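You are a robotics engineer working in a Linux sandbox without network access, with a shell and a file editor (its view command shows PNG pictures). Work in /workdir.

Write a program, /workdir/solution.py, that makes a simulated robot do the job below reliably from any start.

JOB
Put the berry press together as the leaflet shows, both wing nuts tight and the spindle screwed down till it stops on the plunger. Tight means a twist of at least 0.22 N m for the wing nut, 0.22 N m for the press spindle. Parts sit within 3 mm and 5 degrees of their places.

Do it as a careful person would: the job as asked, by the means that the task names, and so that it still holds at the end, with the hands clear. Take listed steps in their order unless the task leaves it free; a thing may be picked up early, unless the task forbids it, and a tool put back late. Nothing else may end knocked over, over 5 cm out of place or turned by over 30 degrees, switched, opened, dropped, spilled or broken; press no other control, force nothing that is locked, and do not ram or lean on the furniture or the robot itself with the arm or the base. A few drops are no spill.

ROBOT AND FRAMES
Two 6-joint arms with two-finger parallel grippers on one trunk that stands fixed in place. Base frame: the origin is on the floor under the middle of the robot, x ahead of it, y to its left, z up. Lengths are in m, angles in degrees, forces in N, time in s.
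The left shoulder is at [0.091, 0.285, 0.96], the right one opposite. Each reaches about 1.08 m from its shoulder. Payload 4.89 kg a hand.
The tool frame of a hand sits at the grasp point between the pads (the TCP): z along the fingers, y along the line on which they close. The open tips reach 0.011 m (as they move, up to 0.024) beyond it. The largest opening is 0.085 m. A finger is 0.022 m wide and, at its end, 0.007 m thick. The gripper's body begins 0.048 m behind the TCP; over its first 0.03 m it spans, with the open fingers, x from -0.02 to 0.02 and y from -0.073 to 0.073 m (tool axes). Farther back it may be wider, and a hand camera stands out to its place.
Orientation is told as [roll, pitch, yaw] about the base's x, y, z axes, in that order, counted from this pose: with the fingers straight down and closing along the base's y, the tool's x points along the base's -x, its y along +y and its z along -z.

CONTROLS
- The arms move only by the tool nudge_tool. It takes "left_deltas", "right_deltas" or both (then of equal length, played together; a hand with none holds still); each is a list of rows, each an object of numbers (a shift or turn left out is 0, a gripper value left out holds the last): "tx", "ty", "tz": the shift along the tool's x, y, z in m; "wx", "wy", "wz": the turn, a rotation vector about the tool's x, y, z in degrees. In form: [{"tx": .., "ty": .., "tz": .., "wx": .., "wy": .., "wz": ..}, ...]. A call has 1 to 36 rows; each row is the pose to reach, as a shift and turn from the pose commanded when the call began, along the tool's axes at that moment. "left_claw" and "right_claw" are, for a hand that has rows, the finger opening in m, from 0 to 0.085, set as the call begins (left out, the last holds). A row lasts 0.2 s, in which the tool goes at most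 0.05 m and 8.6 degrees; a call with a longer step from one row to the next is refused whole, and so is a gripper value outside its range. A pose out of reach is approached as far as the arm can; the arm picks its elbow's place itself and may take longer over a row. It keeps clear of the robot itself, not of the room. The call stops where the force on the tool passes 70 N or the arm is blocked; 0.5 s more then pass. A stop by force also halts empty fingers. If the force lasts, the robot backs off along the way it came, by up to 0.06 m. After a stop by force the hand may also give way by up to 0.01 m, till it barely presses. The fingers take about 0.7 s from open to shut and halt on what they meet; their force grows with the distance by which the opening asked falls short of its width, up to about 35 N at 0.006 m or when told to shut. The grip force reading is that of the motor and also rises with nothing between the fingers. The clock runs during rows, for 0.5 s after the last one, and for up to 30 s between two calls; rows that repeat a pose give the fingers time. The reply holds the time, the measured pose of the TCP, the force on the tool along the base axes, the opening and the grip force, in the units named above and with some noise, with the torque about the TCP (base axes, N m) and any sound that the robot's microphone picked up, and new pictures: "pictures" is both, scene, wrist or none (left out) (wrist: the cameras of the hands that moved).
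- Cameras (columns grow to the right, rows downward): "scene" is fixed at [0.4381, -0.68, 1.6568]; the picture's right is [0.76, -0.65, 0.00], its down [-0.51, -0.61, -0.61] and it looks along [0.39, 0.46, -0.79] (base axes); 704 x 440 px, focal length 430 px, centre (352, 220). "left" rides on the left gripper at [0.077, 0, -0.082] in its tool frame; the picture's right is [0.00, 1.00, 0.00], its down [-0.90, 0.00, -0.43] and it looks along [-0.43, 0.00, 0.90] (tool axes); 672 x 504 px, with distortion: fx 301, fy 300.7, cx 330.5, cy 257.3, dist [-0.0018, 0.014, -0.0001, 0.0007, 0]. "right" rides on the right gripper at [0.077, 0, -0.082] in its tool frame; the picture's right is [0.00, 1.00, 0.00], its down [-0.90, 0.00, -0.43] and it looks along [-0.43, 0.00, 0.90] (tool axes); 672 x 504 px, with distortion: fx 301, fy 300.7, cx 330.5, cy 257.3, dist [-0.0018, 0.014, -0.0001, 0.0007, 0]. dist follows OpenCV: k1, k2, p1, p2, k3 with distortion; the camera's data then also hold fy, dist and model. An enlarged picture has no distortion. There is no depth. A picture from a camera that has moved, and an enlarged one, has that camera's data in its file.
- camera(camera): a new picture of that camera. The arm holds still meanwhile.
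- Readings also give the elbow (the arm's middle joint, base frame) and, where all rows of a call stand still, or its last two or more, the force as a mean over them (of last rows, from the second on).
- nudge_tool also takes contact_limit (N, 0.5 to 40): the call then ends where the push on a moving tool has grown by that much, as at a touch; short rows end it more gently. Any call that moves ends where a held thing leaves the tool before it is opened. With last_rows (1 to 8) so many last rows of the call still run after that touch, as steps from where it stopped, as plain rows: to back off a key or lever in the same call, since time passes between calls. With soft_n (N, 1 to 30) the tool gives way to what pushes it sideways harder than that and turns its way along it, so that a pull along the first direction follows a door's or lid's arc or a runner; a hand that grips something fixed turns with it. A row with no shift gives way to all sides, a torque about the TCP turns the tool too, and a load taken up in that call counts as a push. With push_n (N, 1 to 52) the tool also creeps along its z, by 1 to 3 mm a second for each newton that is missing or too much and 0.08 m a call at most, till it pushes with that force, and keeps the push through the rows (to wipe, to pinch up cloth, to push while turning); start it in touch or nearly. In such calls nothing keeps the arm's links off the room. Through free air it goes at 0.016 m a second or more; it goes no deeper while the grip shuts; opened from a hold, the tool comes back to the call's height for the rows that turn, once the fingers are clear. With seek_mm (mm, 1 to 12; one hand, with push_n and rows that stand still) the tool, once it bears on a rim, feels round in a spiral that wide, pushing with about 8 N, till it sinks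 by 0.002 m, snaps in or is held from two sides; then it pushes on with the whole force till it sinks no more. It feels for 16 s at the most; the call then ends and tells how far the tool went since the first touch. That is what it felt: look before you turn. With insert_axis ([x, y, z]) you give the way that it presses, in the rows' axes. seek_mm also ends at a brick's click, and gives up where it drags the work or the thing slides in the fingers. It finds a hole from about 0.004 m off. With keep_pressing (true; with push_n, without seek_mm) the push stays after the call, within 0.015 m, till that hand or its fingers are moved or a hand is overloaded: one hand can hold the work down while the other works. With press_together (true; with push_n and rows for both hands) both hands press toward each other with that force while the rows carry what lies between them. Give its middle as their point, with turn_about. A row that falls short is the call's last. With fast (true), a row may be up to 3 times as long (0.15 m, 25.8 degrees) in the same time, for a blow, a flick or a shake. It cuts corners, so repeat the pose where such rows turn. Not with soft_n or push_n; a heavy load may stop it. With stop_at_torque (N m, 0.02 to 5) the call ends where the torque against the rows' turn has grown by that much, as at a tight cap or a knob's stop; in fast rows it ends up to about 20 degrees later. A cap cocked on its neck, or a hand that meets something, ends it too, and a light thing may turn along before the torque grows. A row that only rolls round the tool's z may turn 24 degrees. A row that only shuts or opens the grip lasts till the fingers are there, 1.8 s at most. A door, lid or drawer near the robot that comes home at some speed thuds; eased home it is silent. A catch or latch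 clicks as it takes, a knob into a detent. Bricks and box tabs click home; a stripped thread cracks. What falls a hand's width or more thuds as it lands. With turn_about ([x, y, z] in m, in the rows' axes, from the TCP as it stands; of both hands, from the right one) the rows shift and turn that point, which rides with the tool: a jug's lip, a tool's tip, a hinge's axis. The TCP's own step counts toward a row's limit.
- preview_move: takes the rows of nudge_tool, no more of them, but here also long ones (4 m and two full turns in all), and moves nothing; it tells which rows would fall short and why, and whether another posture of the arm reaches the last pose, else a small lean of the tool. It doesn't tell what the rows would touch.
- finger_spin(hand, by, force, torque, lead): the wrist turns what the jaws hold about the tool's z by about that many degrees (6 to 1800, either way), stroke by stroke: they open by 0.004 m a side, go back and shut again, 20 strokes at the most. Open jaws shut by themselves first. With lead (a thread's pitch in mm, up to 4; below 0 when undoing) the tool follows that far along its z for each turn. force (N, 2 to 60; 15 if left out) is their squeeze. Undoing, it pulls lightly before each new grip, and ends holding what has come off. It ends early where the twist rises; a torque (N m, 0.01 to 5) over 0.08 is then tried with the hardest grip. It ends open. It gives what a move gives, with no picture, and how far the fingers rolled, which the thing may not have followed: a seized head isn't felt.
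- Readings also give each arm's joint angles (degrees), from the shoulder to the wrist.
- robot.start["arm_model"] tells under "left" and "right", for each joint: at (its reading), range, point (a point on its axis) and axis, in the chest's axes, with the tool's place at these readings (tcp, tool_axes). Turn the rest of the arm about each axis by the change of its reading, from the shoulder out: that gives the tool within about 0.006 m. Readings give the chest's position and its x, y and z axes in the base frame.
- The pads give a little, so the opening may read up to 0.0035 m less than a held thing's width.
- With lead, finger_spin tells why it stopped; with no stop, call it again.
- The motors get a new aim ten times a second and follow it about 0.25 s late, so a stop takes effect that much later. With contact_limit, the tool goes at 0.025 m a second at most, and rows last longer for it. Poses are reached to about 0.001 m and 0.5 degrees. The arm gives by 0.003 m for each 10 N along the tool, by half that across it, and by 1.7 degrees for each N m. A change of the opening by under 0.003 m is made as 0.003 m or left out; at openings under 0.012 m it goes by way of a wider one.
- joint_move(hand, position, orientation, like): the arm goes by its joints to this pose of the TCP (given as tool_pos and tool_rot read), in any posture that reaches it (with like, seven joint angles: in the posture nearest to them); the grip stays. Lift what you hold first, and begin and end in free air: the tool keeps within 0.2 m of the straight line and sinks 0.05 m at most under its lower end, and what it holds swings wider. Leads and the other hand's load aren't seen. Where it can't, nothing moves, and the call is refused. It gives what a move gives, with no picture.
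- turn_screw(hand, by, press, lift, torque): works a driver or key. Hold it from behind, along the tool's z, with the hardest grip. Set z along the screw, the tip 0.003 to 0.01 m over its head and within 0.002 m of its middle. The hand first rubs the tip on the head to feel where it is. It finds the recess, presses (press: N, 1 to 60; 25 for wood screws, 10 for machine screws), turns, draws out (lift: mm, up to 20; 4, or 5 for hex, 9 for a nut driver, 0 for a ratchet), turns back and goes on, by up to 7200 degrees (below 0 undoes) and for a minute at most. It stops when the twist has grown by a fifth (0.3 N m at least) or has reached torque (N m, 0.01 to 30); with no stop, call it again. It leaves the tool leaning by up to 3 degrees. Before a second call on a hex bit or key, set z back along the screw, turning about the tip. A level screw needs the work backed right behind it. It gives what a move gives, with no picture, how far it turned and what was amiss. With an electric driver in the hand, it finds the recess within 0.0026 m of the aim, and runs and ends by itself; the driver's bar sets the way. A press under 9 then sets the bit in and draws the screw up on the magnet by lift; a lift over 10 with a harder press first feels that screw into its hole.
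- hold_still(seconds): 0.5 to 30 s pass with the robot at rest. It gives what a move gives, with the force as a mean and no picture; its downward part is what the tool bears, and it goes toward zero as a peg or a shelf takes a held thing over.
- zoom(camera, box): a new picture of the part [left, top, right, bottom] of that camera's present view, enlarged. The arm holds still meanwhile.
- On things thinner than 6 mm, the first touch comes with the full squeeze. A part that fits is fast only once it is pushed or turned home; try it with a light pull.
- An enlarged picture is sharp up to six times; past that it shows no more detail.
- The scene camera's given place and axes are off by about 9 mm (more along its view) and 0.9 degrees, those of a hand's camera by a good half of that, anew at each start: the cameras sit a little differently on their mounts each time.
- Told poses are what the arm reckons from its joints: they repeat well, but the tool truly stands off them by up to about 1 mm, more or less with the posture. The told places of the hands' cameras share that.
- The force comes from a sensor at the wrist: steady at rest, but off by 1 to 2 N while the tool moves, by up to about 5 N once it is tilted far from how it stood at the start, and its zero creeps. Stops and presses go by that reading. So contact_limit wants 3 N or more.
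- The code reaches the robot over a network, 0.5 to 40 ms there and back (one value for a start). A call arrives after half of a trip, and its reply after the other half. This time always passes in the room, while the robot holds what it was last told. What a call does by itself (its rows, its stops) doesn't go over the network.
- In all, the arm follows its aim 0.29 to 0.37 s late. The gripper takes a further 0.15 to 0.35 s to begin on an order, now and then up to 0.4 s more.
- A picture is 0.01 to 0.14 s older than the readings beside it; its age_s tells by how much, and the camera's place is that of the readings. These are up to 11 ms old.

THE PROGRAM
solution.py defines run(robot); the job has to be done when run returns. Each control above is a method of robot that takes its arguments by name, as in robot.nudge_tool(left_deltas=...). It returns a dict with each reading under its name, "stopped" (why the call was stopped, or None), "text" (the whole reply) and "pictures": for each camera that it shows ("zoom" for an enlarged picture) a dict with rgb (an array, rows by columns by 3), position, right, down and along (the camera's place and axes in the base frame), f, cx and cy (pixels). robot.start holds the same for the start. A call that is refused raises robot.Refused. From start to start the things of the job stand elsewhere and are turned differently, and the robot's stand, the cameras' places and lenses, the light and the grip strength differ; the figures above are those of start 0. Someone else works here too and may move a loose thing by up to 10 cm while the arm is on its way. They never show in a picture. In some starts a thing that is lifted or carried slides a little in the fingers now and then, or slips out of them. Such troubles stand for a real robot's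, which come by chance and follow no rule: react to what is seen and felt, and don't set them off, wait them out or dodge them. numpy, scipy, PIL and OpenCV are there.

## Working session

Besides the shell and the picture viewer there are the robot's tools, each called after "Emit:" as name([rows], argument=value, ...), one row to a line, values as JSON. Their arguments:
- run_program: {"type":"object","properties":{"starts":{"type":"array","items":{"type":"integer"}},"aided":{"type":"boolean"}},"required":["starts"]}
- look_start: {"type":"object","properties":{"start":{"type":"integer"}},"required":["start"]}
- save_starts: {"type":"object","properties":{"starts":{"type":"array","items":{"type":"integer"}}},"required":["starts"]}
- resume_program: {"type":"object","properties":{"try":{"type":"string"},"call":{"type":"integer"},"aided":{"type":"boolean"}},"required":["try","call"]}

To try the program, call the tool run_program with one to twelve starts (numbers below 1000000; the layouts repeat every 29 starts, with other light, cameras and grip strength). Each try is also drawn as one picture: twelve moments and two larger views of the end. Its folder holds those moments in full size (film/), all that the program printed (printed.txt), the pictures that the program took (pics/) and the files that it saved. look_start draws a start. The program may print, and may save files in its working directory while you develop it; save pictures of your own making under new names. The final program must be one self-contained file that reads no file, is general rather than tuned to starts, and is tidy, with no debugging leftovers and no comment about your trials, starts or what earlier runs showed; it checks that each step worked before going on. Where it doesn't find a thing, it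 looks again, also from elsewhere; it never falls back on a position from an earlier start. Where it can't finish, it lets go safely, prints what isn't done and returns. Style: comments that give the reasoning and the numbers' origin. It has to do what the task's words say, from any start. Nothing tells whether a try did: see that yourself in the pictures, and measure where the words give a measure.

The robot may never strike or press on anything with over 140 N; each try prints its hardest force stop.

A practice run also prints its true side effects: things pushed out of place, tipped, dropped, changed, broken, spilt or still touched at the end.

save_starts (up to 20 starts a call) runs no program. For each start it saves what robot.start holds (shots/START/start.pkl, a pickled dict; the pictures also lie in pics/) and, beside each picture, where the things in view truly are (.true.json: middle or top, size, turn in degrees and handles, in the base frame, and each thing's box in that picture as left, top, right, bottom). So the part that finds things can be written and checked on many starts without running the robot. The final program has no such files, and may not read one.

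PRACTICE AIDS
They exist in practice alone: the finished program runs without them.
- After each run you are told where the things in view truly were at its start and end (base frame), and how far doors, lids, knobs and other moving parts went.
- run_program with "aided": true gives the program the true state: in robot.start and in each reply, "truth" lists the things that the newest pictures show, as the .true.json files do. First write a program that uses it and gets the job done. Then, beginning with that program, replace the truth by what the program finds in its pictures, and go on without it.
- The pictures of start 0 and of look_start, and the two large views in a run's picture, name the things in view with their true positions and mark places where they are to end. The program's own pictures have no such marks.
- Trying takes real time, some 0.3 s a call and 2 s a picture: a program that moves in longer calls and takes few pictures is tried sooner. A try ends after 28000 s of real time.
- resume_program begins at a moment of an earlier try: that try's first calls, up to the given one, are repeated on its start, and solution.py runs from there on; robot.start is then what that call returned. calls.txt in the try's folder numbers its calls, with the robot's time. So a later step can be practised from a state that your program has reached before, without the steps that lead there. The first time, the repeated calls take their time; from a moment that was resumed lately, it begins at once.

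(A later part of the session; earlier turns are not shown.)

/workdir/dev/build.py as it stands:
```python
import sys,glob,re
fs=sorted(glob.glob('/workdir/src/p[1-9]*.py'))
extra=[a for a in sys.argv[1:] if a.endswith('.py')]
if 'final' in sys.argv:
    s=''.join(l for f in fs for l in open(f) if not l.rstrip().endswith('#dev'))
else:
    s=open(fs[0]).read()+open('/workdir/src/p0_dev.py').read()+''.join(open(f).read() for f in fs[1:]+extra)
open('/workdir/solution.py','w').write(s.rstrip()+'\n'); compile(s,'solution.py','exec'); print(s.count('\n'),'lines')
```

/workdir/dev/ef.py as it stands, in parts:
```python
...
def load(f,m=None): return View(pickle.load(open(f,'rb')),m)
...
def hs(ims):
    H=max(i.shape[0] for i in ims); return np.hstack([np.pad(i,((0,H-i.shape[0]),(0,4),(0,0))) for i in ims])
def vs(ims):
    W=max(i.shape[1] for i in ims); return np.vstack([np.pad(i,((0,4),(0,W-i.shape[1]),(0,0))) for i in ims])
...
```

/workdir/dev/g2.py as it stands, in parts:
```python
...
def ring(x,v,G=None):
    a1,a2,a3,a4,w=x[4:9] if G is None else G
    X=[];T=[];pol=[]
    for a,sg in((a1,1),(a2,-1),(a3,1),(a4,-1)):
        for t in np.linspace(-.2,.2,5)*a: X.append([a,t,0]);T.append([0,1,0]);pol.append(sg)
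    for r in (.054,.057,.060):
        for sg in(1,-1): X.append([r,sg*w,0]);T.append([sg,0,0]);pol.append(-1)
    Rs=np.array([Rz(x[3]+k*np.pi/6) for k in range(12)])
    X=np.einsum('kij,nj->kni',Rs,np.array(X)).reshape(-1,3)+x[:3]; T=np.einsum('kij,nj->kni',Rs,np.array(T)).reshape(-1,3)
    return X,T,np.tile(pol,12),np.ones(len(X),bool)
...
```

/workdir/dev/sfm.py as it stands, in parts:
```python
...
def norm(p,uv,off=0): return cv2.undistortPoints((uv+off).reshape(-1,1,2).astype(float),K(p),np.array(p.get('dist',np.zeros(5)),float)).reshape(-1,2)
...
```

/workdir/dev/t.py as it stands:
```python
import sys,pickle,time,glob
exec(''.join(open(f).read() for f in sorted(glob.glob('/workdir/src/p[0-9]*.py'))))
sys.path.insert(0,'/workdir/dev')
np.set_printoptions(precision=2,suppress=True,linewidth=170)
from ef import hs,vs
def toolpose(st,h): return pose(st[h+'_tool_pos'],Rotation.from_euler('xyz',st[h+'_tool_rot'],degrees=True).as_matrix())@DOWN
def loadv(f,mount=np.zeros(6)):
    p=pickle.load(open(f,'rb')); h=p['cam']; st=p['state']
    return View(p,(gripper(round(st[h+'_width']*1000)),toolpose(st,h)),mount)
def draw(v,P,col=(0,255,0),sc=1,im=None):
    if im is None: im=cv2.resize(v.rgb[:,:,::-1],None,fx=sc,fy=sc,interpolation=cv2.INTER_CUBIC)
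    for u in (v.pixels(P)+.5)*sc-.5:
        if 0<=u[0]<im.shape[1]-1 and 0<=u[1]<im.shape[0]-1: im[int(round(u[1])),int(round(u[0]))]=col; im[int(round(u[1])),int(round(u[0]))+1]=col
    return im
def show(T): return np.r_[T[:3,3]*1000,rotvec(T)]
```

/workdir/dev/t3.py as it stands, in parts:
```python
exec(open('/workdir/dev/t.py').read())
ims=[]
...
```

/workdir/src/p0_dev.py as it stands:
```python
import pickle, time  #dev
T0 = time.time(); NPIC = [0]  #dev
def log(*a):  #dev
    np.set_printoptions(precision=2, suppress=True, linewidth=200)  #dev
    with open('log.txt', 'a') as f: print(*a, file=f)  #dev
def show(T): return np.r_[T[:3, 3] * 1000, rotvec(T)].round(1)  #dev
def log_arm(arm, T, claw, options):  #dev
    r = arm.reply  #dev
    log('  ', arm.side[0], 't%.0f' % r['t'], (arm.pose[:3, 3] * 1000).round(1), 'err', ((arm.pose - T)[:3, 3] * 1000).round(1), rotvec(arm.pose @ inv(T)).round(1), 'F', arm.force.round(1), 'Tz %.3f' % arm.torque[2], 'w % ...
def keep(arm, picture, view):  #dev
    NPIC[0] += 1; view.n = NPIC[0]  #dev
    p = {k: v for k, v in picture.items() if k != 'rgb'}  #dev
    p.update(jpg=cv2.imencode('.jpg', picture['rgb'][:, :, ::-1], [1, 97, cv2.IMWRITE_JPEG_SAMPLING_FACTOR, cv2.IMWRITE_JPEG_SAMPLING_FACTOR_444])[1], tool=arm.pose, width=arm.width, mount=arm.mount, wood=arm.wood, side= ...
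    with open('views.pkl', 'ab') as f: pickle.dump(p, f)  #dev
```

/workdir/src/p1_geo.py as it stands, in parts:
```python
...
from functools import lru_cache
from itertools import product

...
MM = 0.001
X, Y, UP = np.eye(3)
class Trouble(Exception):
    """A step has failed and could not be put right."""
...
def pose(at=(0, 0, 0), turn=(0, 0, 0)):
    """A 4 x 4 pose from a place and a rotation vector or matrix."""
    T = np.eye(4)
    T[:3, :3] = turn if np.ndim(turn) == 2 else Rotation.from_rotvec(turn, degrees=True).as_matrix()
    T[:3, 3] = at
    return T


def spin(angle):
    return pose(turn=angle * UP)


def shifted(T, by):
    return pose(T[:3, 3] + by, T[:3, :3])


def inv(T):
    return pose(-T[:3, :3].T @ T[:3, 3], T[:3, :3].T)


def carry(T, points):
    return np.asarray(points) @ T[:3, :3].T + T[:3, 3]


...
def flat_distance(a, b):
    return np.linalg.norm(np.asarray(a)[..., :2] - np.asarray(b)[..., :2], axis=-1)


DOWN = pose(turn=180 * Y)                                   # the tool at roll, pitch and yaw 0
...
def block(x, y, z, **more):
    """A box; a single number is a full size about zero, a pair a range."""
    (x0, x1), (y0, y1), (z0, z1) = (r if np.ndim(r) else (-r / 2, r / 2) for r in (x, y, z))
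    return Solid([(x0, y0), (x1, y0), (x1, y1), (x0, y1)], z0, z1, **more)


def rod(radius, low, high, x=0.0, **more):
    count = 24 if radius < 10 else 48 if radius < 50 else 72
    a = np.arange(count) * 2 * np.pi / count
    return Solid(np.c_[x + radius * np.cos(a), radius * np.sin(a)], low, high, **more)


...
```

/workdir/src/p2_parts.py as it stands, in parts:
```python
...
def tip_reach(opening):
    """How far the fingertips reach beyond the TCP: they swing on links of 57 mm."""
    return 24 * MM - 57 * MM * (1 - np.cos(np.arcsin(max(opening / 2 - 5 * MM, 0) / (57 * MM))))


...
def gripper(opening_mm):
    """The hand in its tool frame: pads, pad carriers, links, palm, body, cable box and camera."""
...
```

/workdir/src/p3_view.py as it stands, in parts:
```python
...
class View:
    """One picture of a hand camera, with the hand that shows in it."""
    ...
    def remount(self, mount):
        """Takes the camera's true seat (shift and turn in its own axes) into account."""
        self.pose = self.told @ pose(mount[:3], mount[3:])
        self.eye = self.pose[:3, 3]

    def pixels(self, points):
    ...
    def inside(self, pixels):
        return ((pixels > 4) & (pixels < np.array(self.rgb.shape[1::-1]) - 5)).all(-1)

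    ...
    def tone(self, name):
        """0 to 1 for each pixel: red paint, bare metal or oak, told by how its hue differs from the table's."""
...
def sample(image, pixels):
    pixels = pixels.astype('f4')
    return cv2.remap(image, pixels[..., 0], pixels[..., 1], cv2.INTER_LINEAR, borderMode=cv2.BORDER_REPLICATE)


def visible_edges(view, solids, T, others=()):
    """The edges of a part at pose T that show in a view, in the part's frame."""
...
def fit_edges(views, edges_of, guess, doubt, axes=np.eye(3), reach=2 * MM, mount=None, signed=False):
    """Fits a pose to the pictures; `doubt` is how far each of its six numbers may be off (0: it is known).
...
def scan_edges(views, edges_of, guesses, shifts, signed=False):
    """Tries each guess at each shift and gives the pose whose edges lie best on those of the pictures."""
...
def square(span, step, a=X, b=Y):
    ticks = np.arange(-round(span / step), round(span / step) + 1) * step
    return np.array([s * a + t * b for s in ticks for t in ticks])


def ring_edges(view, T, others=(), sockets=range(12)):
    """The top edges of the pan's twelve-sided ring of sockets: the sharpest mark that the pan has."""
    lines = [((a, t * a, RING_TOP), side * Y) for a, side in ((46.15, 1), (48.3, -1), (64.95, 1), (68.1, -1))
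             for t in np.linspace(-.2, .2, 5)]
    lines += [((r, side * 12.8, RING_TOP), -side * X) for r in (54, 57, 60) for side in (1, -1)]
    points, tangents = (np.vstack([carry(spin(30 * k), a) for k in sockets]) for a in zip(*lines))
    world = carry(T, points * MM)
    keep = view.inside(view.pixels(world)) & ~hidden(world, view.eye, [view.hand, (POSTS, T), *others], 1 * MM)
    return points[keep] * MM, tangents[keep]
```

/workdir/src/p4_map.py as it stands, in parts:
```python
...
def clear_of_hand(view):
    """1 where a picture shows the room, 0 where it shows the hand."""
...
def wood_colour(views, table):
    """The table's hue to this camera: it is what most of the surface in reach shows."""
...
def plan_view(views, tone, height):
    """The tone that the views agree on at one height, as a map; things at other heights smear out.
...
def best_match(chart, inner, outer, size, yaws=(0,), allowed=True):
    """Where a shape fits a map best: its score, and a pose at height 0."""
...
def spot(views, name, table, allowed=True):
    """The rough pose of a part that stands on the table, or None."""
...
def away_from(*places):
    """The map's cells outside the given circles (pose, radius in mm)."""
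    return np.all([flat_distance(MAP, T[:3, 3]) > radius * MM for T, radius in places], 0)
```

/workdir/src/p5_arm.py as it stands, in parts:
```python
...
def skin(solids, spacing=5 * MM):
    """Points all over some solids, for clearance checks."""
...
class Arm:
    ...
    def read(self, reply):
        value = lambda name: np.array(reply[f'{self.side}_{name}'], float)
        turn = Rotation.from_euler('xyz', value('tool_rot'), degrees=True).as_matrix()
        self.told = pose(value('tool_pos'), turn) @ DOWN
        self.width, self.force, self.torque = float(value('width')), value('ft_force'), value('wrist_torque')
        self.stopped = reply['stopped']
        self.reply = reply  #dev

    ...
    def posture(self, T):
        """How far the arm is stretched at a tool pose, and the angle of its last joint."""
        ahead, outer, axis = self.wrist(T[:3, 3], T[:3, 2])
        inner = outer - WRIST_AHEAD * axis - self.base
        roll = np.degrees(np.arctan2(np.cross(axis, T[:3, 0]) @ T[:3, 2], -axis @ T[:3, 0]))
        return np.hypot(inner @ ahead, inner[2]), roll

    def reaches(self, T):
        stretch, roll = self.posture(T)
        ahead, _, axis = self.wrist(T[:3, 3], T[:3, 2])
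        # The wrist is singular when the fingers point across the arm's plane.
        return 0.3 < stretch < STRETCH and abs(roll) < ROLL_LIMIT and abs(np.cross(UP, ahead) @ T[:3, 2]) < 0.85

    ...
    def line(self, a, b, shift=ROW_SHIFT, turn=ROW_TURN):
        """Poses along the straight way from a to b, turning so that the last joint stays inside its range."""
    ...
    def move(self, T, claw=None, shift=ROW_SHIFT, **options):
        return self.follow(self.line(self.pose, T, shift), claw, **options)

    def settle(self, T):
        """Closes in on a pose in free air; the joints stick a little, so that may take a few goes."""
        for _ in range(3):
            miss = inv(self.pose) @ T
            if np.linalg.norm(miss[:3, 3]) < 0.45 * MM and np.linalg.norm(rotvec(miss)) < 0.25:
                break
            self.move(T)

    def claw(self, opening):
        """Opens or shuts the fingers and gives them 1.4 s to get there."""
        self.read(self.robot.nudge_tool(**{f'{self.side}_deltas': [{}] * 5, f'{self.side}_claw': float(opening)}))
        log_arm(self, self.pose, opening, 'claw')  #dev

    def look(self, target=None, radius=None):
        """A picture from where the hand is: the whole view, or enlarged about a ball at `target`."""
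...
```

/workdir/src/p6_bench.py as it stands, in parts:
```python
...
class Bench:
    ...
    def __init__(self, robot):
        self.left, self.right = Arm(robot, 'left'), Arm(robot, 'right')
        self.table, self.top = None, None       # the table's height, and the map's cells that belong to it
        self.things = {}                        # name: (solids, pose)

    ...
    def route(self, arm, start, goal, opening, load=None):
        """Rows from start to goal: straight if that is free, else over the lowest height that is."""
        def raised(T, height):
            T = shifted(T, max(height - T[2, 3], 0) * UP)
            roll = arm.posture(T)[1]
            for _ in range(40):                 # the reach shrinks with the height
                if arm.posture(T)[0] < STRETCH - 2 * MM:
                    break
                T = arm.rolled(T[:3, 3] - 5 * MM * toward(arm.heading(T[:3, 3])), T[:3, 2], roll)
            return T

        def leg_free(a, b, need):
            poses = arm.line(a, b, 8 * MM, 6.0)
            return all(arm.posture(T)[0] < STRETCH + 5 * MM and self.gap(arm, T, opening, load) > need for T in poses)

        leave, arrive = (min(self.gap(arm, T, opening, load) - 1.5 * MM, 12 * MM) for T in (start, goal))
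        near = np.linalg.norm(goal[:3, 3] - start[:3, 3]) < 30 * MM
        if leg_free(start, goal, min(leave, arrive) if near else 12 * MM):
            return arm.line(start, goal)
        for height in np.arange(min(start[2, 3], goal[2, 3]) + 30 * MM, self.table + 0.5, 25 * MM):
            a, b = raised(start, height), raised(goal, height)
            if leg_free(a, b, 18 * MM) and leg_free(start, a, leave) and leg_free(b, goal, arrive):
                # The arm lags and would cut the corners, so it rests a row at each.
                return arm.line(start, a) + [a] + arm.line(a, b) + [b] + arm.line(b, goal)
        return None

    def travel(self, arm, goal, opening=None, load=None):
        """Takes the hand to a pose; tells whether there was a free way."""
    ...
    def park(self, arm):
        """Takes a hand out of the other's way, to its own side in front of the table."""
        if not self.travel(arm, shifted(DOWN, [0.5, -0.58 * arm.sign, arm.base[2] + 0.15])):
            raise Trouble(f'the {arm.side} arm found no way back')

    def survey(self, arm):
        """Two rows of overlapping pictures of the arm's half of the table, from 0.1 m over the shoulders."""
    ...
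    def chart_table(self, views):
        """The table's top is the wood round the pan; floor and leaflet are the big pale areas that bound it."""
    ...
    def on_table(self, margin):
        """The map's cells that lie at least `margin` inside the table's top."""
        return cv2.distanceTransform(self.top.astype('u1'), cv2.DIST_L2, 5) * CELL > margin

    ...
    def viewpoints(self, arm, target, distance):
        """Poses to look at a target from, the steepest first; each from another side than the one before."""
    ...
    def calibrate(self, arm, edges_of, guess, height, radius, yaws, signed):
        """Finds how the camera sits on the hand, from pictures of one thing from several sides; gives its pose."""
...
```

```bash
cd /workdir; cat > src/p7_hand.py <<'E'
# ------------------------------------------------------------------------------------------------ handling

class Grip:
    """A way to hold a part: the tool's pose in the part's frame.

    The point `at` (mm) comes to lie between the pads, `depth` mm behind their tips. At yaw 0 the fingers close
    along the frame's y; `tilt` swings them about that line. `spare` is the gap at each pad before it shuts.
    """

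    def __init__(self, at, yaw, width, depth, tilt=0, spare=5, frame=np.eye(4), cost=0.0):
        self.width, self.opening = width * MM, (width + 2 * spare) * MM
        self.pose = (frame @ pose(np.array(at) * MM) @ spin(yaw) @ DOWN @ pose(turn=tilt * Y)
                     @ pose([0, 0, depth * MM - tip_reach(self.width)]))
        self.cost = cost + abs(tilt) / 5


def backed(T, by=40 * MM):
    return T @ pose([0, 0, -by])


class Hands(Bench):
    """Finding, taking, carrying and setting down."""

    def refit(self, view, name, span, doubt, yaws=(0,), ignore=()):
        """Fits a known part to a picture near where it is believed to be; gives the pose and the fit's quality."""
        solids, T = self.things[name]
        others = self.others(name, 'table', *ignore)
        edges_of = lambda v, S: visible_edges(v, solids, S, others)
        middle = carry(T, middle_of(solids))
        guesses = [pose(middle, yaw * UP) @ shifted(T, -middle) for yaw in yaws]
        rough = scan_edges([view], edges_of, guesses, square(span, 1.25 * MM))
        T, quality, _ = fit_edges([view], edges_of, rough, doubt, reach=1.5 * MM)
        log('refit', name, view.n, show(T), round(quality, 2))  #dev
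        return T, quality

    def close_up(self, arm, solids, T, margin):
        return arm.look(carry(T, middle_of(solids)), radius_of(solids) + margin)

    def locate(self, arm, name, postures):
        """Measures a loose part afresh, as it may have been moved; `postures` gives the poses to try at a find."""
        solids, kind = self.things[name][0], name.rstrip(' 0123456789')
        for _ in range(3):
            for T in islice(self.viewpoints(arm, carry(self.at(name), middle_of(solids)), 0.16 + radius_of(solids)), 3):
                if not self.travel(arm, T, 0.085):
                    continue
                last = carry(self.at(name), middle_of(solids))
                rough = spot([arm.look()], kind, self.table, self.vacant(name) & (flat_distance(MAP, last) < 0.14))
                if rough is None:
                    continue
                guesses = postures(rough)
                self.things[name] = (solids, guesses[0])
                if flat_distance(rough[:3, 3], last) > 50 * MM:
                    break
                view = self.close_up(arm, solids, guesses[0], 15 * MM)
                others = self.others(name, 'table')
                edges_of = lambda v, S: visible_edges(v, solids, S, others)
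                T = scan_edges([view], edges_of, guesses, square(9 * MM, 1.5 * MM))
                T, quality, _ = fit_edges([view], edges_of, T, FLAT)
                log('locate', name, view.n, show(rough), show(T), round(quality, 2))  #dev
                if quality > 0.4:
                    self.things[name] = (solids, T)
                    return
            else:
                rough = spot(self.survey(arm), kind, self.table, self.vacant(name))
                if rough is not None:
                    self.things[name] = (solids, postures(rough)[0])
        raise Trouble(f'the {kind} was not found')

    def vacant(self, name=None):
        """The map's cells on the table where no other known part is."""
        places = [(pose(carry(T, middle_of(solids))), radius_of(solids, flat=True) / MM + 4)
                  for other, (solids, T) in self.things.items()
                  if other != name and solids in (PAN, HOOP, PLUNGER, SPINDLE, NUT)]
        return self.on_table(10 * MM) & away_from(*places)

    def ease(self, arm, T, grip, rise, ignore):
        """How much room (mm) the open hand has at a pose and on its way there; None if it can't work there."""
        poses = [T, backed(T, 20 * MM), backed(T)]
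        if not all(arm.reaches(S) for S in poses + [shifted(T, rise * UP)]):
            return None
        if self.gap(arm, T, grip.opening, ignore=ignore) < 1 * MM:
            return None
        gap = min(self.gap(arm, S, grip.opening, ignore=(*ignore, 'table')) for S in poses)
        return None if gap < 1.5 * MM else min(gap / MM, 10) - abs(arm.posture(T)[1]) / 100

    def plan(self, arm, name, grips, goals, lift, drop, ignore=(), start=None):
        """The grip and the goal that leave the most room where the part is taken and where it is put, or None."""
        best, start = (-np.inf, None), self.at(name) if start is None else start
        for grip in sorted(grips, key=lambda g: g.cost):
            if 20 - grip.cost < best[0]:
                break
            first = self.ease(arm, start @ grip.pose, grip, lift, (name,))
            for goal in goals if first is not None else ():
                second = self.ease(arm, goal @ grip.pose, grip, drop, (name, *ignore))
                if second is not None and first + second - grip.cost > best[0]:
                    best = (first + second - grip.cost, (grip, goal))
        return best[1]

    def take(self, arm, name, grip, lift):
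        """Grips a part and lifts it. Gives the tool's pose in the part's frame, or None if it wasn't there."""
        solids = self.things[name][0]
        if not self.travel(arm, backed(self.at(name) @ grip.pose), grip.opening):
            return None
        T, quality = self.refit(self.close_up(arm, solids, self.at(name), 6 * MM), name, 2.5 * MM, FLAT)
        if quality < 0.3:
            return None
        self.things[name] = (solids, T)
        pick = T @ grip.pose
        arm.move(backed(pick, 20 * MM))
        if not arm.move(pick, contact_limit=6):
            arm.move(backed(pick))
            return None
        arm.claw(0)
        # The pads give, so the opening reads up to 3.5 mm less than the width.
        if not -4.5 * MM < arm.width - grip.width < 4 * MM:
            arm.claw(grip.opening)
            arm.move(backed(pick))
            return None
        held = inv(T) @ arm.pose
        del self.things[name]
        arm.move(shifted(arm.pose, lift * UP), shift=15 * MM)
        return held

    def in_hand(self, arm, solids, held, doubt):
        """Measures how a part sits in the fingers now. The pads leave it free to slide and swing between them."""
        view = self.close_up(arm, solids, arm.pose @ inv(held), 8 * MM)

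        def edges_of(v, tool):
            points, tangents = visible_edges(v, solids, tool @ inv(held))
            return carry(inv(held), points), tangents @ held[:3, :3]

        tool, quality, _ = fit_edges([view], edges_of, arm.pose, doubt, arm.pose[:3, :3], reach=1.5 * MM)
        log('in hand', view.n, show(inv(arm.pose) @ tool), round(quality, 2))  #dev
        return held @ inv(tool) @ arm.pose, quality

    def lower(self, arm, T, limit, beyond=1.5 * MM):
        """Goes down to a pose till something bears the tool; tells how far short of it that was."""
        arm.move(shifted(T, -beyond * UP), contact_limit=limit)
        return arm.pose[2, 3] - T[2, 3]

    def let_go(self, arm, opening):
        arm.claw(opening)
        arm.move(backed(arm.pose), shift=15 * MM)


FLAT = [2 * MM, 2 * MM, 0.3 * MM, 0, 0, 3]                  # the doubt about a part that rests on a known level
IN_PADS = [1.5 * MM, 0.4 * MM, 1.5 * MM, 0.5, 2, 0.5]       # and about one in the fingers, in tool axes


def middle_of(solids):
    return (np.min([s.low for s in solids], 0) + np.max([s.high for s in solids], 0)) / 2


def radius_of(solids, flat=False):
    corners = np.vstack([s.corners for s in solids]) - middle_of(solids)
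    return np.linalg.norm(corners[:, :2] if flat else corners, axis=1).max()


E
sed -i 's/from itertools import product/from itertools import islice, product/' src/p1_geo.py
cat > src/p8_job.py <<'E'
# ------------------------------------------------------------------------------------------------ the job

def slot(k):
    return pose([(k - 2.5) * SLOT_PITCH * MM, 0, RACK_FLOOR * MM])


def socket(k):
    return spin(30 * k) @ pose([SOCKET_RADIUS * MM, 0, PAN_FLOOR * MM])


def upright(rough):
    return [rough @ spin(a) for a in (0, -2, 2)]


def on_its_side(rough):
    return [rough @ spin(a) @ pose([0, 12 * MM, NUT_RADIUS * MM], 90 * X) for a in range(0, 360, 12)]


FULL_RACK = RACK + [block(12, 22, (0, STAVE_LENGTH - 2), place=slot(k)) for k in range(6)] + \
            [block(8, 18, (STAVE_LENGTH - 2, STAVE_LENGTH), place=slot(k)) for k in range(6)]


class Job(Hands):
    """The leaflet's steps."""

    def look_round(self):
        """Finds the table and all parts, and calibrates both hand cameras."""
        left, right = self.left, self.right
        self.park(left)
        views = self.survey(right)
        self.set_wood(right, views, right.base[2] - 0.2)
        # Only at the table's true height do all pictures put the thin hoop in one place and at its size.
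        tone, (height,), *shape, _, _ = LOOKS['hoop']
        self.table = max(right.base[2] - np.arange(0.14, 0.32, 0.01),
                         key=lambda z: best_match(plan_view(views, tone, z + height * MM), *shape)[0])
        self.things['pan'] = (PAN, self.must(spot(views, 'pan', self.table), 'pan'))
        self.things['pan'] = ([rod(118, 0, POST_TOP)], self.at('pan'))
        T, close = self.calibrate(right, ring_edges_alone, self.at('pan'), RING_TOP * MM, 70 * MM, range(0, 30, 3), True)
        self.table = T[2, 3]
        for view in views:
            view.remount(right.mount)
        self.things['pan'] = (PAN, self.orient_pan(T, views + close))
        self.park(right)
        more = self.survey(left)
        self.set_wood(left, more, self.table)
        self.chart_table(views + more)
        allowed = self.on_table(10 * MM)
        for name in ('rack 0', 'rack 1'):
            T = self.must(spot(more, 'rack', self.table, allowed), 'stave rack')
            self.things[name] = (FULL_RACK, T)
            allowed = allowed & (abs(carry(inv(T), MAP)[..., 1]) > 60 * MM)
        front = min(('rack 0', 'rack 1'), key=lambda name: self.at(name)[0, 3])
        for name in (front, 'rack 1' if front == 'rack 0' else 'rack 0'):
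            others = self.others(name, 'table')
            edges_of = lambda v, S: visible_edges(v, FULL_RACK, S, others)
            if name == front:
                T, close = self.calibrate(left, edges_of, self.at(name), 60 * MM, 110 * MM, (-2, -1, 0, 1, 2), False)
                for view in more:
                    view.remount(left.mount)
            else:
                T = scan_edges(more, edges_of, [self.at(name) @ spin(a) for a in (-2, -1, 0, 1, 2)], square(15 * MM, 1.5 * MM))
                T, quality, _ = fit_edges(more + close, edges_of, T, FLAT)
                log('rack', show(T), quality)  #dev
            self.things[name] = (FULL_RACK, T)
        self.slots = []
        for name in ('rack 0', 'rack 1'):
            self.things[name] = (RACK, self.at(name))
            self.slots += [self.at(name) @ slot(k) for k in range(6)]
        for k, T in enumerate(self.slots):
            self.things[f'stave {k}'] = (STAVE, T)
        for name, solids in (('hoop', HOOP), ('plunger', PLUNGER), ('crossbar', BAR), ('spindle', SPINDLE)):
            self.things[name] = (solids, self.must(spot(views, name, self.table, self.vacant()), name))
        self.things['block'] = (SPINDLE_BLOCK, self.at('spindle'))
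        self.things['spindle'] = (SPINDLE, shifted(self.at('spindle'), SPINDLE_FOOT * MM * UP) @ spin(90))
        for name in ('wing nut 0', 'wing nut 1'):
            T = spot(more, 'wing nut', self.table, self.vacant())
            if T is not None:
                self.things[name] = (NUT, on_its_side(T)[0])
        for name, (solids, T) in self.things.items(): log(name, show(T), (solids[0].low * 1000).round(), (solids[0].high * 1000).round())  #dev
        self.park(left)

    @staticmethod
    def must(T, name):
        if T is None:
            raise Trouble(f'the {name} was not found')
        return T

    @staticmethod
    def set_wood(arm, views, table):
        arm.wood = wood_colour(views, table)
        for view in views:
            view.wood = arm.wood

    @staticmethod
    def orient_pan(T, views):
        """The ring looks the same every 30 degrees; the posts and the spout tell which way the pan faces."""
        def shows(S, tone, points):
            total = 0.0
            for view in views:
                at = view.pixels(carry(S, np.array(points) * MM))[None]
                total += (sample(view.tone(tone), at) * sample(clear_of_hand(view), at) * view.inside(at)).sum()
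            return total

        posts = [(side * POST_X, 0, z) for side in (1, -1) for z in range(SHOULDER, POST_TOP, 3)]
        T = max((T @ spin(30 * k) for k in range(6)), key=lambda S: shows(S, 'metal', posts))
        return max((T, T @ spin(180)), key=lambda S: shows(S, 'red', [(0, -r, 40) for r in range(128, 146, 3)]))


def ring_edges_alone(view, T):
    return ring_edges(view, T, posts=[])


E
python - <<'E'
s=open('/workdir/src/p3_view.py').read()
s=s.replace("def ring_edges(view, T, others=(), sockets=range(12)):","def ring_edges(view, T, others=(), posts=POSTS):").replace("for k in sockets]","for k in range(12)]").replace("(POSTS, T), *others","(posts, T), *others")
open('/workdir/src/p3_view.py','w').write(s)
s=open('/workdir/src/p6_bench.py').read()
s=s.replace("self.table, self.top = None, None       # the table's height, and the map's cells that belong to it","self.table, self.top = None, None       # the table's height, and the map's cells that belong to it")
s=s.replace("self.table + 0.5, 25 * MM)","arm.base[2] + 0.28, 25 * MM)")
open('/workdir/src/p6_bench.py','w').write(s)
E
cat > dev/x1.py <<'E'
def run(robot):
    j = Job(robot); j.look_round(); R = j.right
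    log('time', time.time() - T0)
    pan = j.at('pan')
    # staves within reach
    order = [0, 6, 1, 2, 3, 4, 5, 7, 8, 9, 10, 11]
    for n, k in enumerate(order[:4]):
        grips = [Grip((0, 0, 86), a, 22, 10) for a in (0, 180)] if n < 2 else [Grip((0, 0, 86), a, 12, 10, spare=4) for a in (90, -90)]
        for name in sorted([s for s in j.things if s.startswith('stave')], key=lambda s: flat_distance(j.at(s)[:3, 3], R.base)):
            p = j.plan(R, name, grips, [pan @ socket(k) @ spin(a) for a in (0, 180)], 30 * MM, 30 * MM)
            if p: break
        grip, goal = p; log('STAVE', name, k)
        held = j.take(R, name, grip, 30 * MM)
        held, q = j.in_hand(R, STAVE, held, IN_PADS)
        T = shifted(goal, 28 * MM * UP) @ held
        j.travel(R, T, load=carry(inv(held), skin(STAVE))); R.settle(T)
        held, q = j.in_hand(R, STAVE, held, IN_PADS)
        R.settle(shifted(goal, 28 * MM * UP) @ held)
        log('short', j.lower(R, goal @ held, 10))
        j.let_go(R, grip.opening); j.things[f'set {k}'] = (STAVE, goal)
    def put(name, solids, grips, goals, drop, doubt, ignore=()):
        j.locate(R, name, upright)
        grip, goal = j.plan(R, name, grips, goals, 20 * MM, drop, ignore)
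        held = j.take(R, name, grip, 20 * MM)
        held, q = j.in_hand(R, solids, held, doubt)
        T = shifted(goal, drop * UP) @ held
        j.travel(R, T, load=carry(inv(held), skin(solids))); R.settle(T)
        held, q = j.in_hand(R, solids, held, doubt)
        R.settle(shifted(goal, drop * UP) @ held)
        log('short', j.lower(R, goal @ held, 10))
        j.let_go(R, grip.opening); j.things[name] = (solids, goal)
    put('plunger', PLUNGER, [Grip((0, 0, 104), a, 39.8, 10) for a in range(0, 360, 30)], [pan @ pose([0, 0, .04], a * UP) for a in range(0, 360, 30)], .11, IN_PADS)
    put('crossbar', BAR, [Grip((0, 0, 8), a, 30, 5) for a in (0, 180)], [pan @ pose([0, 0, .18], a * UP) for a in (0, 180)], .038, IN_PADS)
    j.park(R)
    pickle.dump({k: v[1] for k, v in j.things.items()}, open('things.pkl', 'wb'))
E
python dev/build.py dev/x1.py
```

```text
1138 lines
```

Emit:
run_program(starts=[22])

```text
start 22: the program ran to its end; ended at 306 s after 167 calls; force stops 0; side effects: none; picture: runs/010_start22/film.png
truly, at the start (base frame, m): press pan middle [0.748, -0.17, 0.846], turned 107.0 degrees; oak stave middle [0.7, 0.2, 0.798], turned -90.0 degrees; oak stave middle [0.7, 0.162, 0.798], turned -90.0 degrees; oak stave middle [0.7, 0.124, 0.798], turned -90.0 degrees; oak stave middle [0.7, 0.086, 0.798], turned -90.0 degrees; oak stave middle [0.7, 0.048, 0.798], turned -90.0 degrees; oak stave middle [0.7, 0.01, 0.798], turned -90.0 degrees; oak stave middle [0.82, 0.2, 0.798], turned -90.0 degrees; oak stave middle [0.82, 0.162, 0.798], turned -90.0 degrees; oak stave middle [0.82, 0.124, 0.798], turned -90.0 degrees; oak stave middle [0.82, 0.086, 0.798], turned -90.0 degrees; oak stave middle [0.82, 0.048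, 0.798], turned -90.0 degrees; oak stave middle [0.82, 0.01, 0.798], turned -90.0 degrees; wooden plunger middle [0.723, -0.658, 0.798], turned 34.0 degrees; top hoop middle [0.706, -0.424, 0.747], turned -97.0 degrees; crossbar middle [0.838, -0.523, 0.753], turned -101.0 degrees
truly, at the end (base frame, m): press pan middle [0.748, -0.17, 0.846], turned 107.0 degrees; oak stave middle [0.7, 0.2, 0.798], turned -90.0 degrees; oak stave middle [0.678, -0.161, 0.83], turned -13.0 degrees; oak stave middle [0.692, -0.135, 0.83], turned -44.0 degrees; oak stave middle [0.751, -0.228, 0.83], turned 107.0 degrees; oak stave middle [0.717, -0.12, 0.83], turned -73.0 degrees; oak stave middle [0.82, 0.2, 0.798], turned -90.0 degrees; oak stave middle [0.82, 0.162, 0.798], turned -90.0 degrees; oak stave middle [0.82, 0.124, 0.798], turned -90.0 degrees; oak stave middle [0.82, 0.086, 0.798], turned -90.0 degrees; oak stave middle [0.82, 0.048, 0.798], turned -90.0 degrees; oak stave middle [0.82, 0.01, 0.798], turned -90.0 degrees; wooden plunger middle [0.735, -0.173, 0.838], turned 85.0 degrees; top hoop middle [0.706, -0.424, 0.747], turned -97.0 degrees; crossbar middle [0.733, -0.174, 0.933], turned -73.0 degrees; wing nut middle [0.984, 0.13, 0.749], turned 0.0 degrees
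```

```bash
cd /workdir; cut -c1-190 runs/010_start22/log.txt | grep -v "^   " ; grep -n -A28 "STAVE" runs/010_start22/log.txt | head -24 | cut -c1-170; tail -22 runs/010_start22/log.txt | cut -c1-170
```

```text
cal 9 [ 728.4 -178.4  738.5    0.1    0.    17.2] 0.94
cal 10 [ 735.8 -181.1  740.3   -0.1    0.1   17.1] 0.8
cal 11 [ 739.8 -174.1  738.2    0.1    0.1   17.1] 0.97
cal 12 [ 739.7 -174.4  741.4   -0.     0.1   17.1] 0.98
cal 13 [ 734.7 -168.   741.1    0.2    0.    17.1] 0.79
cal 14 [ 727.5 -172.2  738.2    0.1    0.1   17.1] 0.96
calibrated right [ 733.6 -174.8  739.2    0.     0.    16.9] 0.86 [ 2.29 -5.78 -3.78 -0.11 -0.18  0.16]
cal 21 [699.7  98.  739.7  -0.6   0.3  89.9] 0.87
cal 22 [706.4 101.8 741.2  -0.5  -0.5  90.2] 0.76
cal 23 [704.5 109.9 739.1   0.4  -0.7  89.9] 0.88
cal 24 [704.5 109.5 740.7   0.6  -0.5  90.4] 0.78
cal 25 [697.1 110.  740.1   0.4   0.1  90.2] 0.84
cal 26 [694.4 102.1 739.7  -0.1   0.6  89.9] 0.87
calibrated left [700.4 104.5 741.2   0.    0.   90.2] 0.83 [-3.62 -1.38 -2.36 -0.19 -0.36 -0.46]
rack [820.4 104.9 741.1   0.    0.   90.2] 0.8087862848236899
pan [ 733.6 -174.8  739.2    0.     0.   106.9] [-118. -118.    0.] [118. 118.  57.]
table [  0.    0.  739.2   0.    0.    0. ] [ 592. -874.  -60.] [1198.  458.    0.]
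leaflet 1 [  0.    0.  739.2   0.    0.    0. ] [ 958. -386.    0.] [1172.   92.  260.]
rack 0 [820.4 104.9 741.1   0.    0.   90.2] [-114.  -20.    0.] [114.  20.  26.]
rack 1 [700.4 104.5 741.2   0.    0.   90.2] [-114.  -20.    0.] [114.  20.  26.]
stave 0 [820.7   9.9 749.1   0.    0.   90.2] [ -6. -11.   0.] [ 6. 11. 98.]
stave 1 [820.6  47.9 749.1   0.    0.   90.2] [ -6. -11.   0.] [ 6. 11. 98.]
stave 2 [820.5  85.9 749.1   0.    0.   90.2] [ -6. -11.   0.] [ 6. 11. 98.]
stave 3 [820.3 123.9 749.1   0.    0.   90.2] [ -6. -11.   0.] [ 6. 11. 98.]
stave 4 [820.2 161.9 749.1   0.    0.   90.2] [ -6. -11.   0.] [ 6. 11. 98.]
stave 5 [820.1 199.9 749.1   0.    0.   90.2] [ -6. -11.   0.] [ 6. 11. 98.]
stave 6 [700.7   9.5 749.2   0.    0.   90.2] [ -6. -11.   0.] [ 6. 11. 98.]
stave 7 [700.6  47.5 749.2   0.    0.   90.2] [ -6. -11.   0.] [ 6. 11. 98.]
stave 8 [700.5  85.5 749.2   0.    0.   90.2] [ -6. -11.   0.] [ 6. 11. 98.]
stave 9 [700.4 123.5 749.2   0.    0.   90.2] [ -6. -11.   0.] [ 6. 11. 98.]
stave 10 [700.2 161.5 749.2   0.    0.   90.2] [ -6. -11.   0.] [ 6. 11. 98.]
stave 11 [700.1 199.5 749.2   0.    0.   90.2] [ -6. -11.   0.] [ 6. 11. 98.]
hoop [ 706.  -424.   739.2    0.     0.     0. ] [-69. -69.   0.] [69. 69. 15.]
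plunger [ 722.  -658.   739.2    0.     0.     0. ] [-44. -44.   0.] [44. 44. 16.]
crossbar [ 836.  -524.   739.2    0.     0.    78. ] [-114.  -15.    0.] [114.  15.  14.]
spindle [ 926.  -500.   748.2    0.     0.    90. ] [-7. -7.  0.] [ 7.  7. 74.]
block [ 926.  -500.   739.2    0.     0.     0. ] [-26. -26.   0.] [26. 26. 45.]
wing nut 0 [ 856.  -452.   748.2   90.     0.     0. ] [-9. -9.  0.] [ 9.  9. 14.]
wing nut 1 [984.  142.  748.2  90.    0.    0. ] [-9. -9.  0.] [ 9.  9. 14.]
time 111.40403079986572
STAVE stave 6 0
refit stave 6 27 [700.2   9.4 744.5   0.    0.   90.1] 0.66
in hand 28 [ 3.   0.  -3.7  0.2 -3.4  0.5] 0.73
in hand 29 [-0.1  0.   0.2  0.1 -0.5 -0. ] 0.46
short 0.0007839909854991944
STAVE stave 7 6
refit stave 7 30 [699.6  47.  745.2   0.    0.   90. ] 0.65
in hand 31 [ 1.3  1.  -1.   0.4 -1.1  0. ] 0.83
in hand 32 [ 0.8 -0.3 -0.2  0.   0.1  0.2] 0.82
short -0.0007469459335657236
STAVE stave 8 1
refit stave 8 33 [702.   85.2 747.    0.    0.   89.8] 0.67
in hand 34 [ 0.4  0.7 -0.3  0.4  1.   0.2] 0.84
in hand 35 [ 3.   0.8 -3.9 -0.1 -0.9 -1.3] 0.79
short 0.0041454391980531025
STAVE stave 9 2
refit stave 9 36 [700.4 123.4 749.2   0.    0.   90.4] 0.71
in hand 37 [ 0.9 -0.  -0.7  0.3  0.4  2.1] 0.73
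in hand 38 [ 0.6  0.4 -1.   0.1 -0.2 -1.9] 0.78
short 0.0034051714312277603
locate plunger 40 [ 722.  -658.   739.2    0.     0.     0. ] [ 722.9 -658.2  737.6    0.     0.    -3.3] 0.94
refit plunger 41 [ 722.8 -658.3  737.5    0.     0.    -4.1] 0.88
in hand 42 [-0.3  1.3  0.4  0.4 -0.1  0. ] 0.88
in hand 43 [ 0.8 -0.  -1.  -0.2 -0.1 -0. ] 0.82
short -0.0008792533294326166
locate crossbar 45 [ 838.  -524.   739.2    0.     0.    78. ] [ 838.3 -523.6  738.2    0.     0.    78.4] 0.91
refit crossbar 46 [ 838.7 -523.8  738.8    0.     0.    78.5] 0.71
in hand 47 [ 0.3  0.7  1.2 -0.  -0.7  0.1] 0.87
in hand 48 [-0.6  0.1  0.2  0.3  1.2  0. ] 0.83
short -0.0015493476655202842
71:STAVE stave 6 0
72-   r t113 [703.1   9.7 890. ] err [2.3 0.2 1.1] [-0.1 -0.  -0.3] F [-0.3  0.1  0.2] Tz -0.010 w 32.0 c32   
73-refit stave 6 27 [700.2   9.4 744.5   0.    0.   90.1] 0.66
74-   r t114 [700.4   9.  864.1] err [ 0.2 -0.5 -0.1] [ 0.2 -0.3  0.4] F [-0.3 -0.2  0.2] Tz -0.010 w 32.0    
75-   r t116 [699.7   9.8 844.5] err [-0.5  0.3  0.3] [-0.1  0.1 -0.1] F [ 0.  -0.4  0.5] Tz 0.000 w 32.0  {'contact_limit': 6}  
76-   r t118 [699.7   9.8 844.6] err [0. 0. 0.] [0. 0. 0.] F [-0.2 -0.3  0.5] Tz 0.010 w 22.1 c0 claw  
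77-   r t120 [699.8   9.7 874.4] err [ 0.1 -0.1 -0.2] [-0. -0. -0.] F [ 0.4 -0.6 -0.7] Tz -0.020 w 22.1    
78-in hand 28 [ 3.   0.  -3.7  0.2 -3.4  0.5] 0.73
79-   r t125 [ 716.9 -123.7  903.7] err [-0.4 -0.6  0.3] [-0.1 -0.1 -0.2] F [ 0.  -0.3  0.8] Tz 0.010 w 22.1    
80-   r t126 [ 717.8 -123.   903.5] err [0.5 0.1 0.1] [-0.1 -0.  -0.2] F [-0.1 -0.3 -0.1] Tz 0.000 w 22.1    
81-   r t127 [ 717.8 -123.   903.5] err [0.5 0.1 0.1] [0.2 0.2 0.3] F [-0.1 -0.4  0.2] Tz -0.020 w 22.1    
82-   r t128 [ 716.6 -122.8  903.5] err [-0.7  0.3  0.1] [ 0.2  0.2 -0.2] F [-0.3 -0.4  0. ] Tz -0.020 w 22.1    
83-in hand 29 [-0.1  0.   0.2  0.1 -0.5 -0. ] 0.46
84-   r t129 [ 718.1 -123.   903.2] err [ 0.9  0.  -0.3] [-0.3  0.1 -0.1] F [-0.1 -0.8 -0.3] Tz -0.020 w 22.1    
85-   r t130 [ 716.6 -123.   902.9] err [-0.6  0.  -0.6] [ 0.1 -0.3 -0.2] F [ 0.1 -0.3  0.3] Tz -0.010 w 22.1    
86-   r t131 [ 716.8 -123.   903.9] err [-0.4  0.   0.4] [ 0.1 -0.3  0.3] F [-0.1  0.1  0.1] Tz -0.020 w 22.1    
87-   r t133 [ 717.7 -123.3  876.3] err [ 0.5 -0.3  2.3] [-0.6  0.1  0.3] F [ 0.7 -2.7  6.4] Tz -0.030 w 22.1  {'contact_limit': 10}  
88-short 0.0007839909854991944
89-   r t136 [ 717.6 -123.1  876.3] err [0. 0. 0.] [0. 0. 0.] F [-0.2  0.   0.9] Tz 0.000 w 31.7 c32 claw  
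90-   r t137 [ 718.4 -125.9  913.5] err [ 0.1 -0.7 -2.7] [0.4 0.3 0. ] F [ 0.3  0.  -0.4] Tz -0.040 w 31.7    
91:STAVE stave 7 6
92-   r t144 [701.3  47.9 889.2] err [0.7 0.4 0.3] [-0.2 -0.2 -0.5] F [-0.2  0.   0.4] Tz 0.000 w 31.7 c32   
93-refit stave 7 30 [699.6  47.  745.2   0.    0.   90. ] 0.65
94-   r t146 [699.6  46.9 865.4] err [ 0.  -0.   0.5] [0.2 0.1 0.2] F [-0.5 -0.1  0.4] Tz 0.020 w 31.7    
   r t268 [ 733.9 -175.   894.2] err [0. 0. 0.] [0. 0. 0.] F [-0.4 -0.3  0.4] Tz -0.020 w 49.9 c50 claw  
   r t270 [ 734.  -174.8  933.6] err [-0.1  0.6 -0.6] [ 0. -0.  0.] F [-0.3 -0.1 -0.1] Tz -0.020 w 49.9    
   r t274 [ 867.1 -528.1  943.3] err [ 0.2 -0.1  0.8] [-0.  -0.1  0.1] F [-0.3 -0.1  0.2] Tz -0.010 w 85.3 c85   
locate crossbar 45 [ 838.  -524.   739.2    0.     0.    78. ] [ 838.3 -523.6  738.2    0.     0.    78.4] 0.91
   r t278 [ 838.2 -523.7  804.5] err [-0.1 -0.1  0.1] [-0.3  0.1  0. ] F [-0.1 -0.4  0.1] Tz -0.020 w 40.3 c40   
refit crossbar 46 [ 838.7 -523.8  738.8    0.     0.    78.5] 0.71
   r t280 [ 838.9 -524.   785.1] err [ 0.2 -0.2  0.2] [ 0.4 -0.1 -0.1] F [ 0.2 -0.2  0.4] Tz 0.000 w 40.3    
   r t281 [ 839.1 -524.4  765. ] err [ 0.4 -0.6  0.1] [-0.3  0.1 -0.1] F [-0.1 -0.1  0.2] Tz 0.010 w 40.3  {'contact_limit': 6}  
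   r t284 [ 839.  -524.3  765. ] err [0. 0. 0.] [0. 0. 0.] F [ 0.2 -0.1  0.4] Tz -0.020 w 29.9 c0 claw  
   r t285 [ 838.4 -524.2  785. ] err [-0.6  0.1  0. ] [-0. -0. -0.] F [-0.2 -0.1 -4.5] Tz -0.020 w 29.9    
in hand 47 [ 0.3  0.7  1.2 -0.  -0.7  0.1] 0.87
   r t291 [ 733.5 -175.8  985.1] err [ 0.  -0.2  0.5] [ 0.2  0.1 -0.1] F [-0.2  0.2 -3.5] Tz -0.010 w 29.9    
   r t292 [ 733.6 -175.8  984.7] err [ 0.1 -0.2  0.1] [ 0.2  0.1 -0.1] F [ 0.1  0.  -3.6] Tz -0.010 w 29.9    
in hand 48 [-0.6  0.1  0.2  0.3  1.2  0. ] 0.83
   r t293 [ 732.9 -174.8  984.6] err [-0.3  0.3 -0.2] [ 0.  -0.2  0.4] F [ 0.1 -0.1 -4.1] Tz 0.000 w 29.9    
   r t294 [ 733.6 -175.4  985.1] err [ 0.4 -0.3  0.3] [-0.3  0.2 -0.1] F [-0.5 -0.1 -4.3] Tz -0.010 w 29.9    
   r t295 [ 733.2 -174.9  984.7] err [-0.   0.2 -0.1] [ 0.  -0.2 -0.1] F [ 0.1  0.  -4.2] Tz 0.000 w 29.9    
   r t298 [ 733.  -174.9  945.3] err [-0.2  0.2 -0. ] [ 0.2 -0.1 -0.1] F [-0.4  0.  -2.7] Tz 0.000 w 29.9  {'contact_limit': 10}  
short -0.0015493476655202842
   r t300 [ 733.  -174.9  945.3] err [0. 0. 0.] [0. 0. 0.] F [-0.1  0.3 -0.1] Tz -0.030 w 39.5 c40 claw  
   r t301 [ 732.5 -174.7  985.6] err [-0.1 -0.1  0.3] [ 0. -0. -0.] F [ 0.1  0.  -0.2] Tz -0.030 w 39.5    
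   r t306 [ 501.5 -580.6 1110.4] err [ 1.5 -0.6  0.5] [ 0.1 -0.2  0.3] F [0.  0.2 0.1] Tz -0.010 w 39.5    
```

View /workdir/runs/010_start22/film.png

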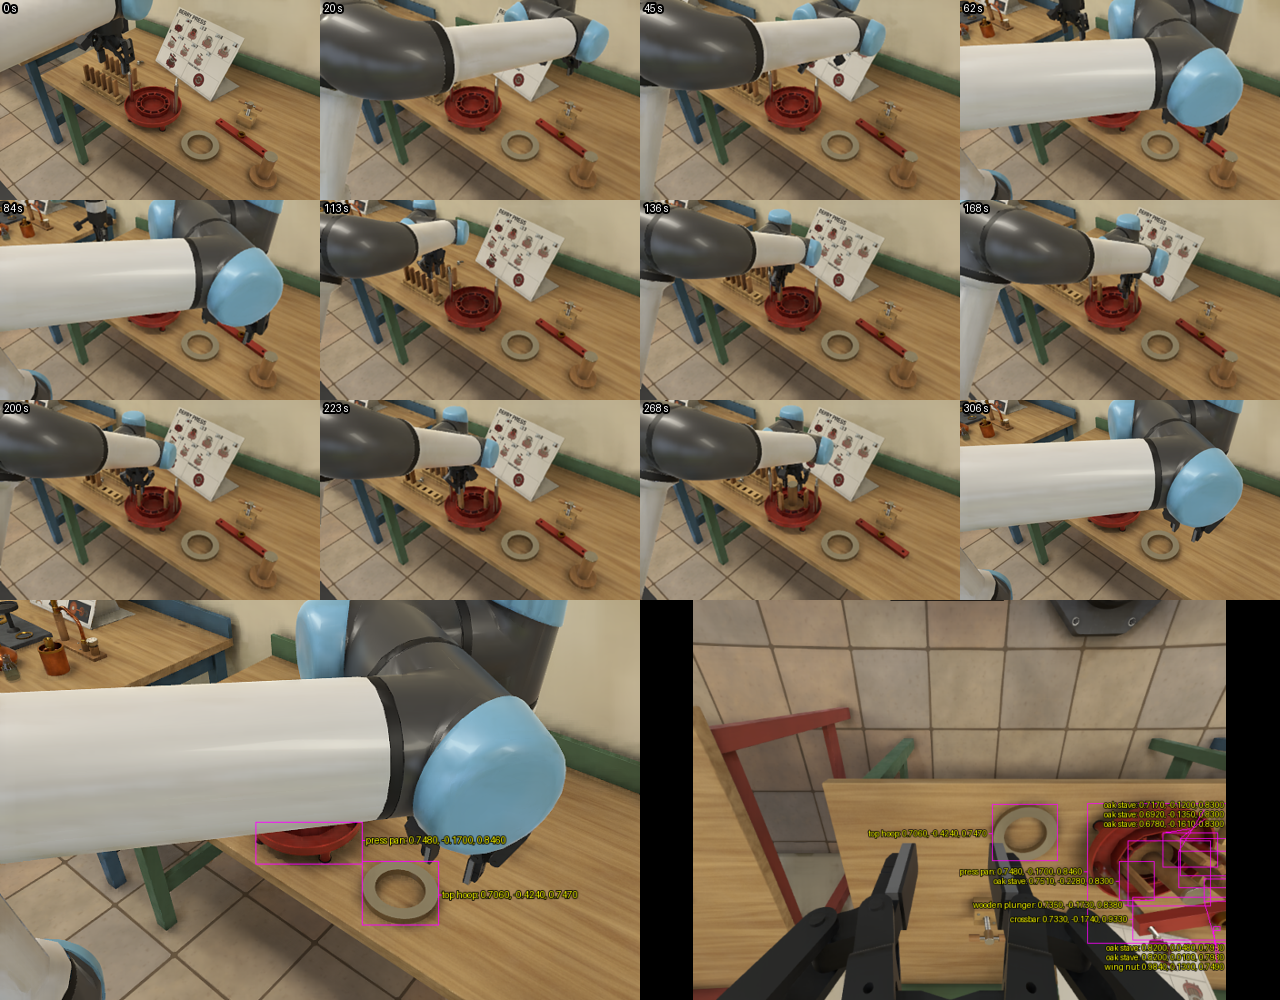

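```bash
cd /workdir; cat >> dev/t.py <<'E'
def views(run):
    out=[None]
    with open(glob.glob(f'/workdir/runs/{run}*/views.pkl')[0],'rb') as f:
        while True:
            try: out.append(pickle.load(f))
            except EOFError: return out
def mk(p,mount=None,wood=None):
    p=dict(p); p['rgb']=cv2.imdecode(p['jpg'],1)[:,:,::-1].copy()
    return View(p,(gripper(round(max(p['width'],0)*1000)),p['tool']),p['mount'] if mount is None else mount,p['wood'] if wood is None else wood)
E
cat > dev/sv.py <<'E'
# sv.py run cols scale n n n
exec(open('/workdir/dev/t.py').read())
P=views(sys.argv[1]); cols=int(sys.argv[2]); sc=float(sys.argv[3]); ims=[]
for n in sys.argv[4:]:
    im=cv2.resize(cv2.imdecode(P[int(n)]['jpg'],1),None,fx=sc,fy=sc,interpolation=cv2.INTER_AREA); cv2.putText(im,n,(4,16),0,.6,(0,255,255),2); ims.append(im)
cv2.imwrite('/workdir/v/a.png',vs([hs(ims[i:i+cols]) for i in range(0,len(ims),cols)]))
E
python dev/sv.py 010 4 .62 27 28 29 32 33 34 35 38 42 43 47 48
```

```text
(no output)
```

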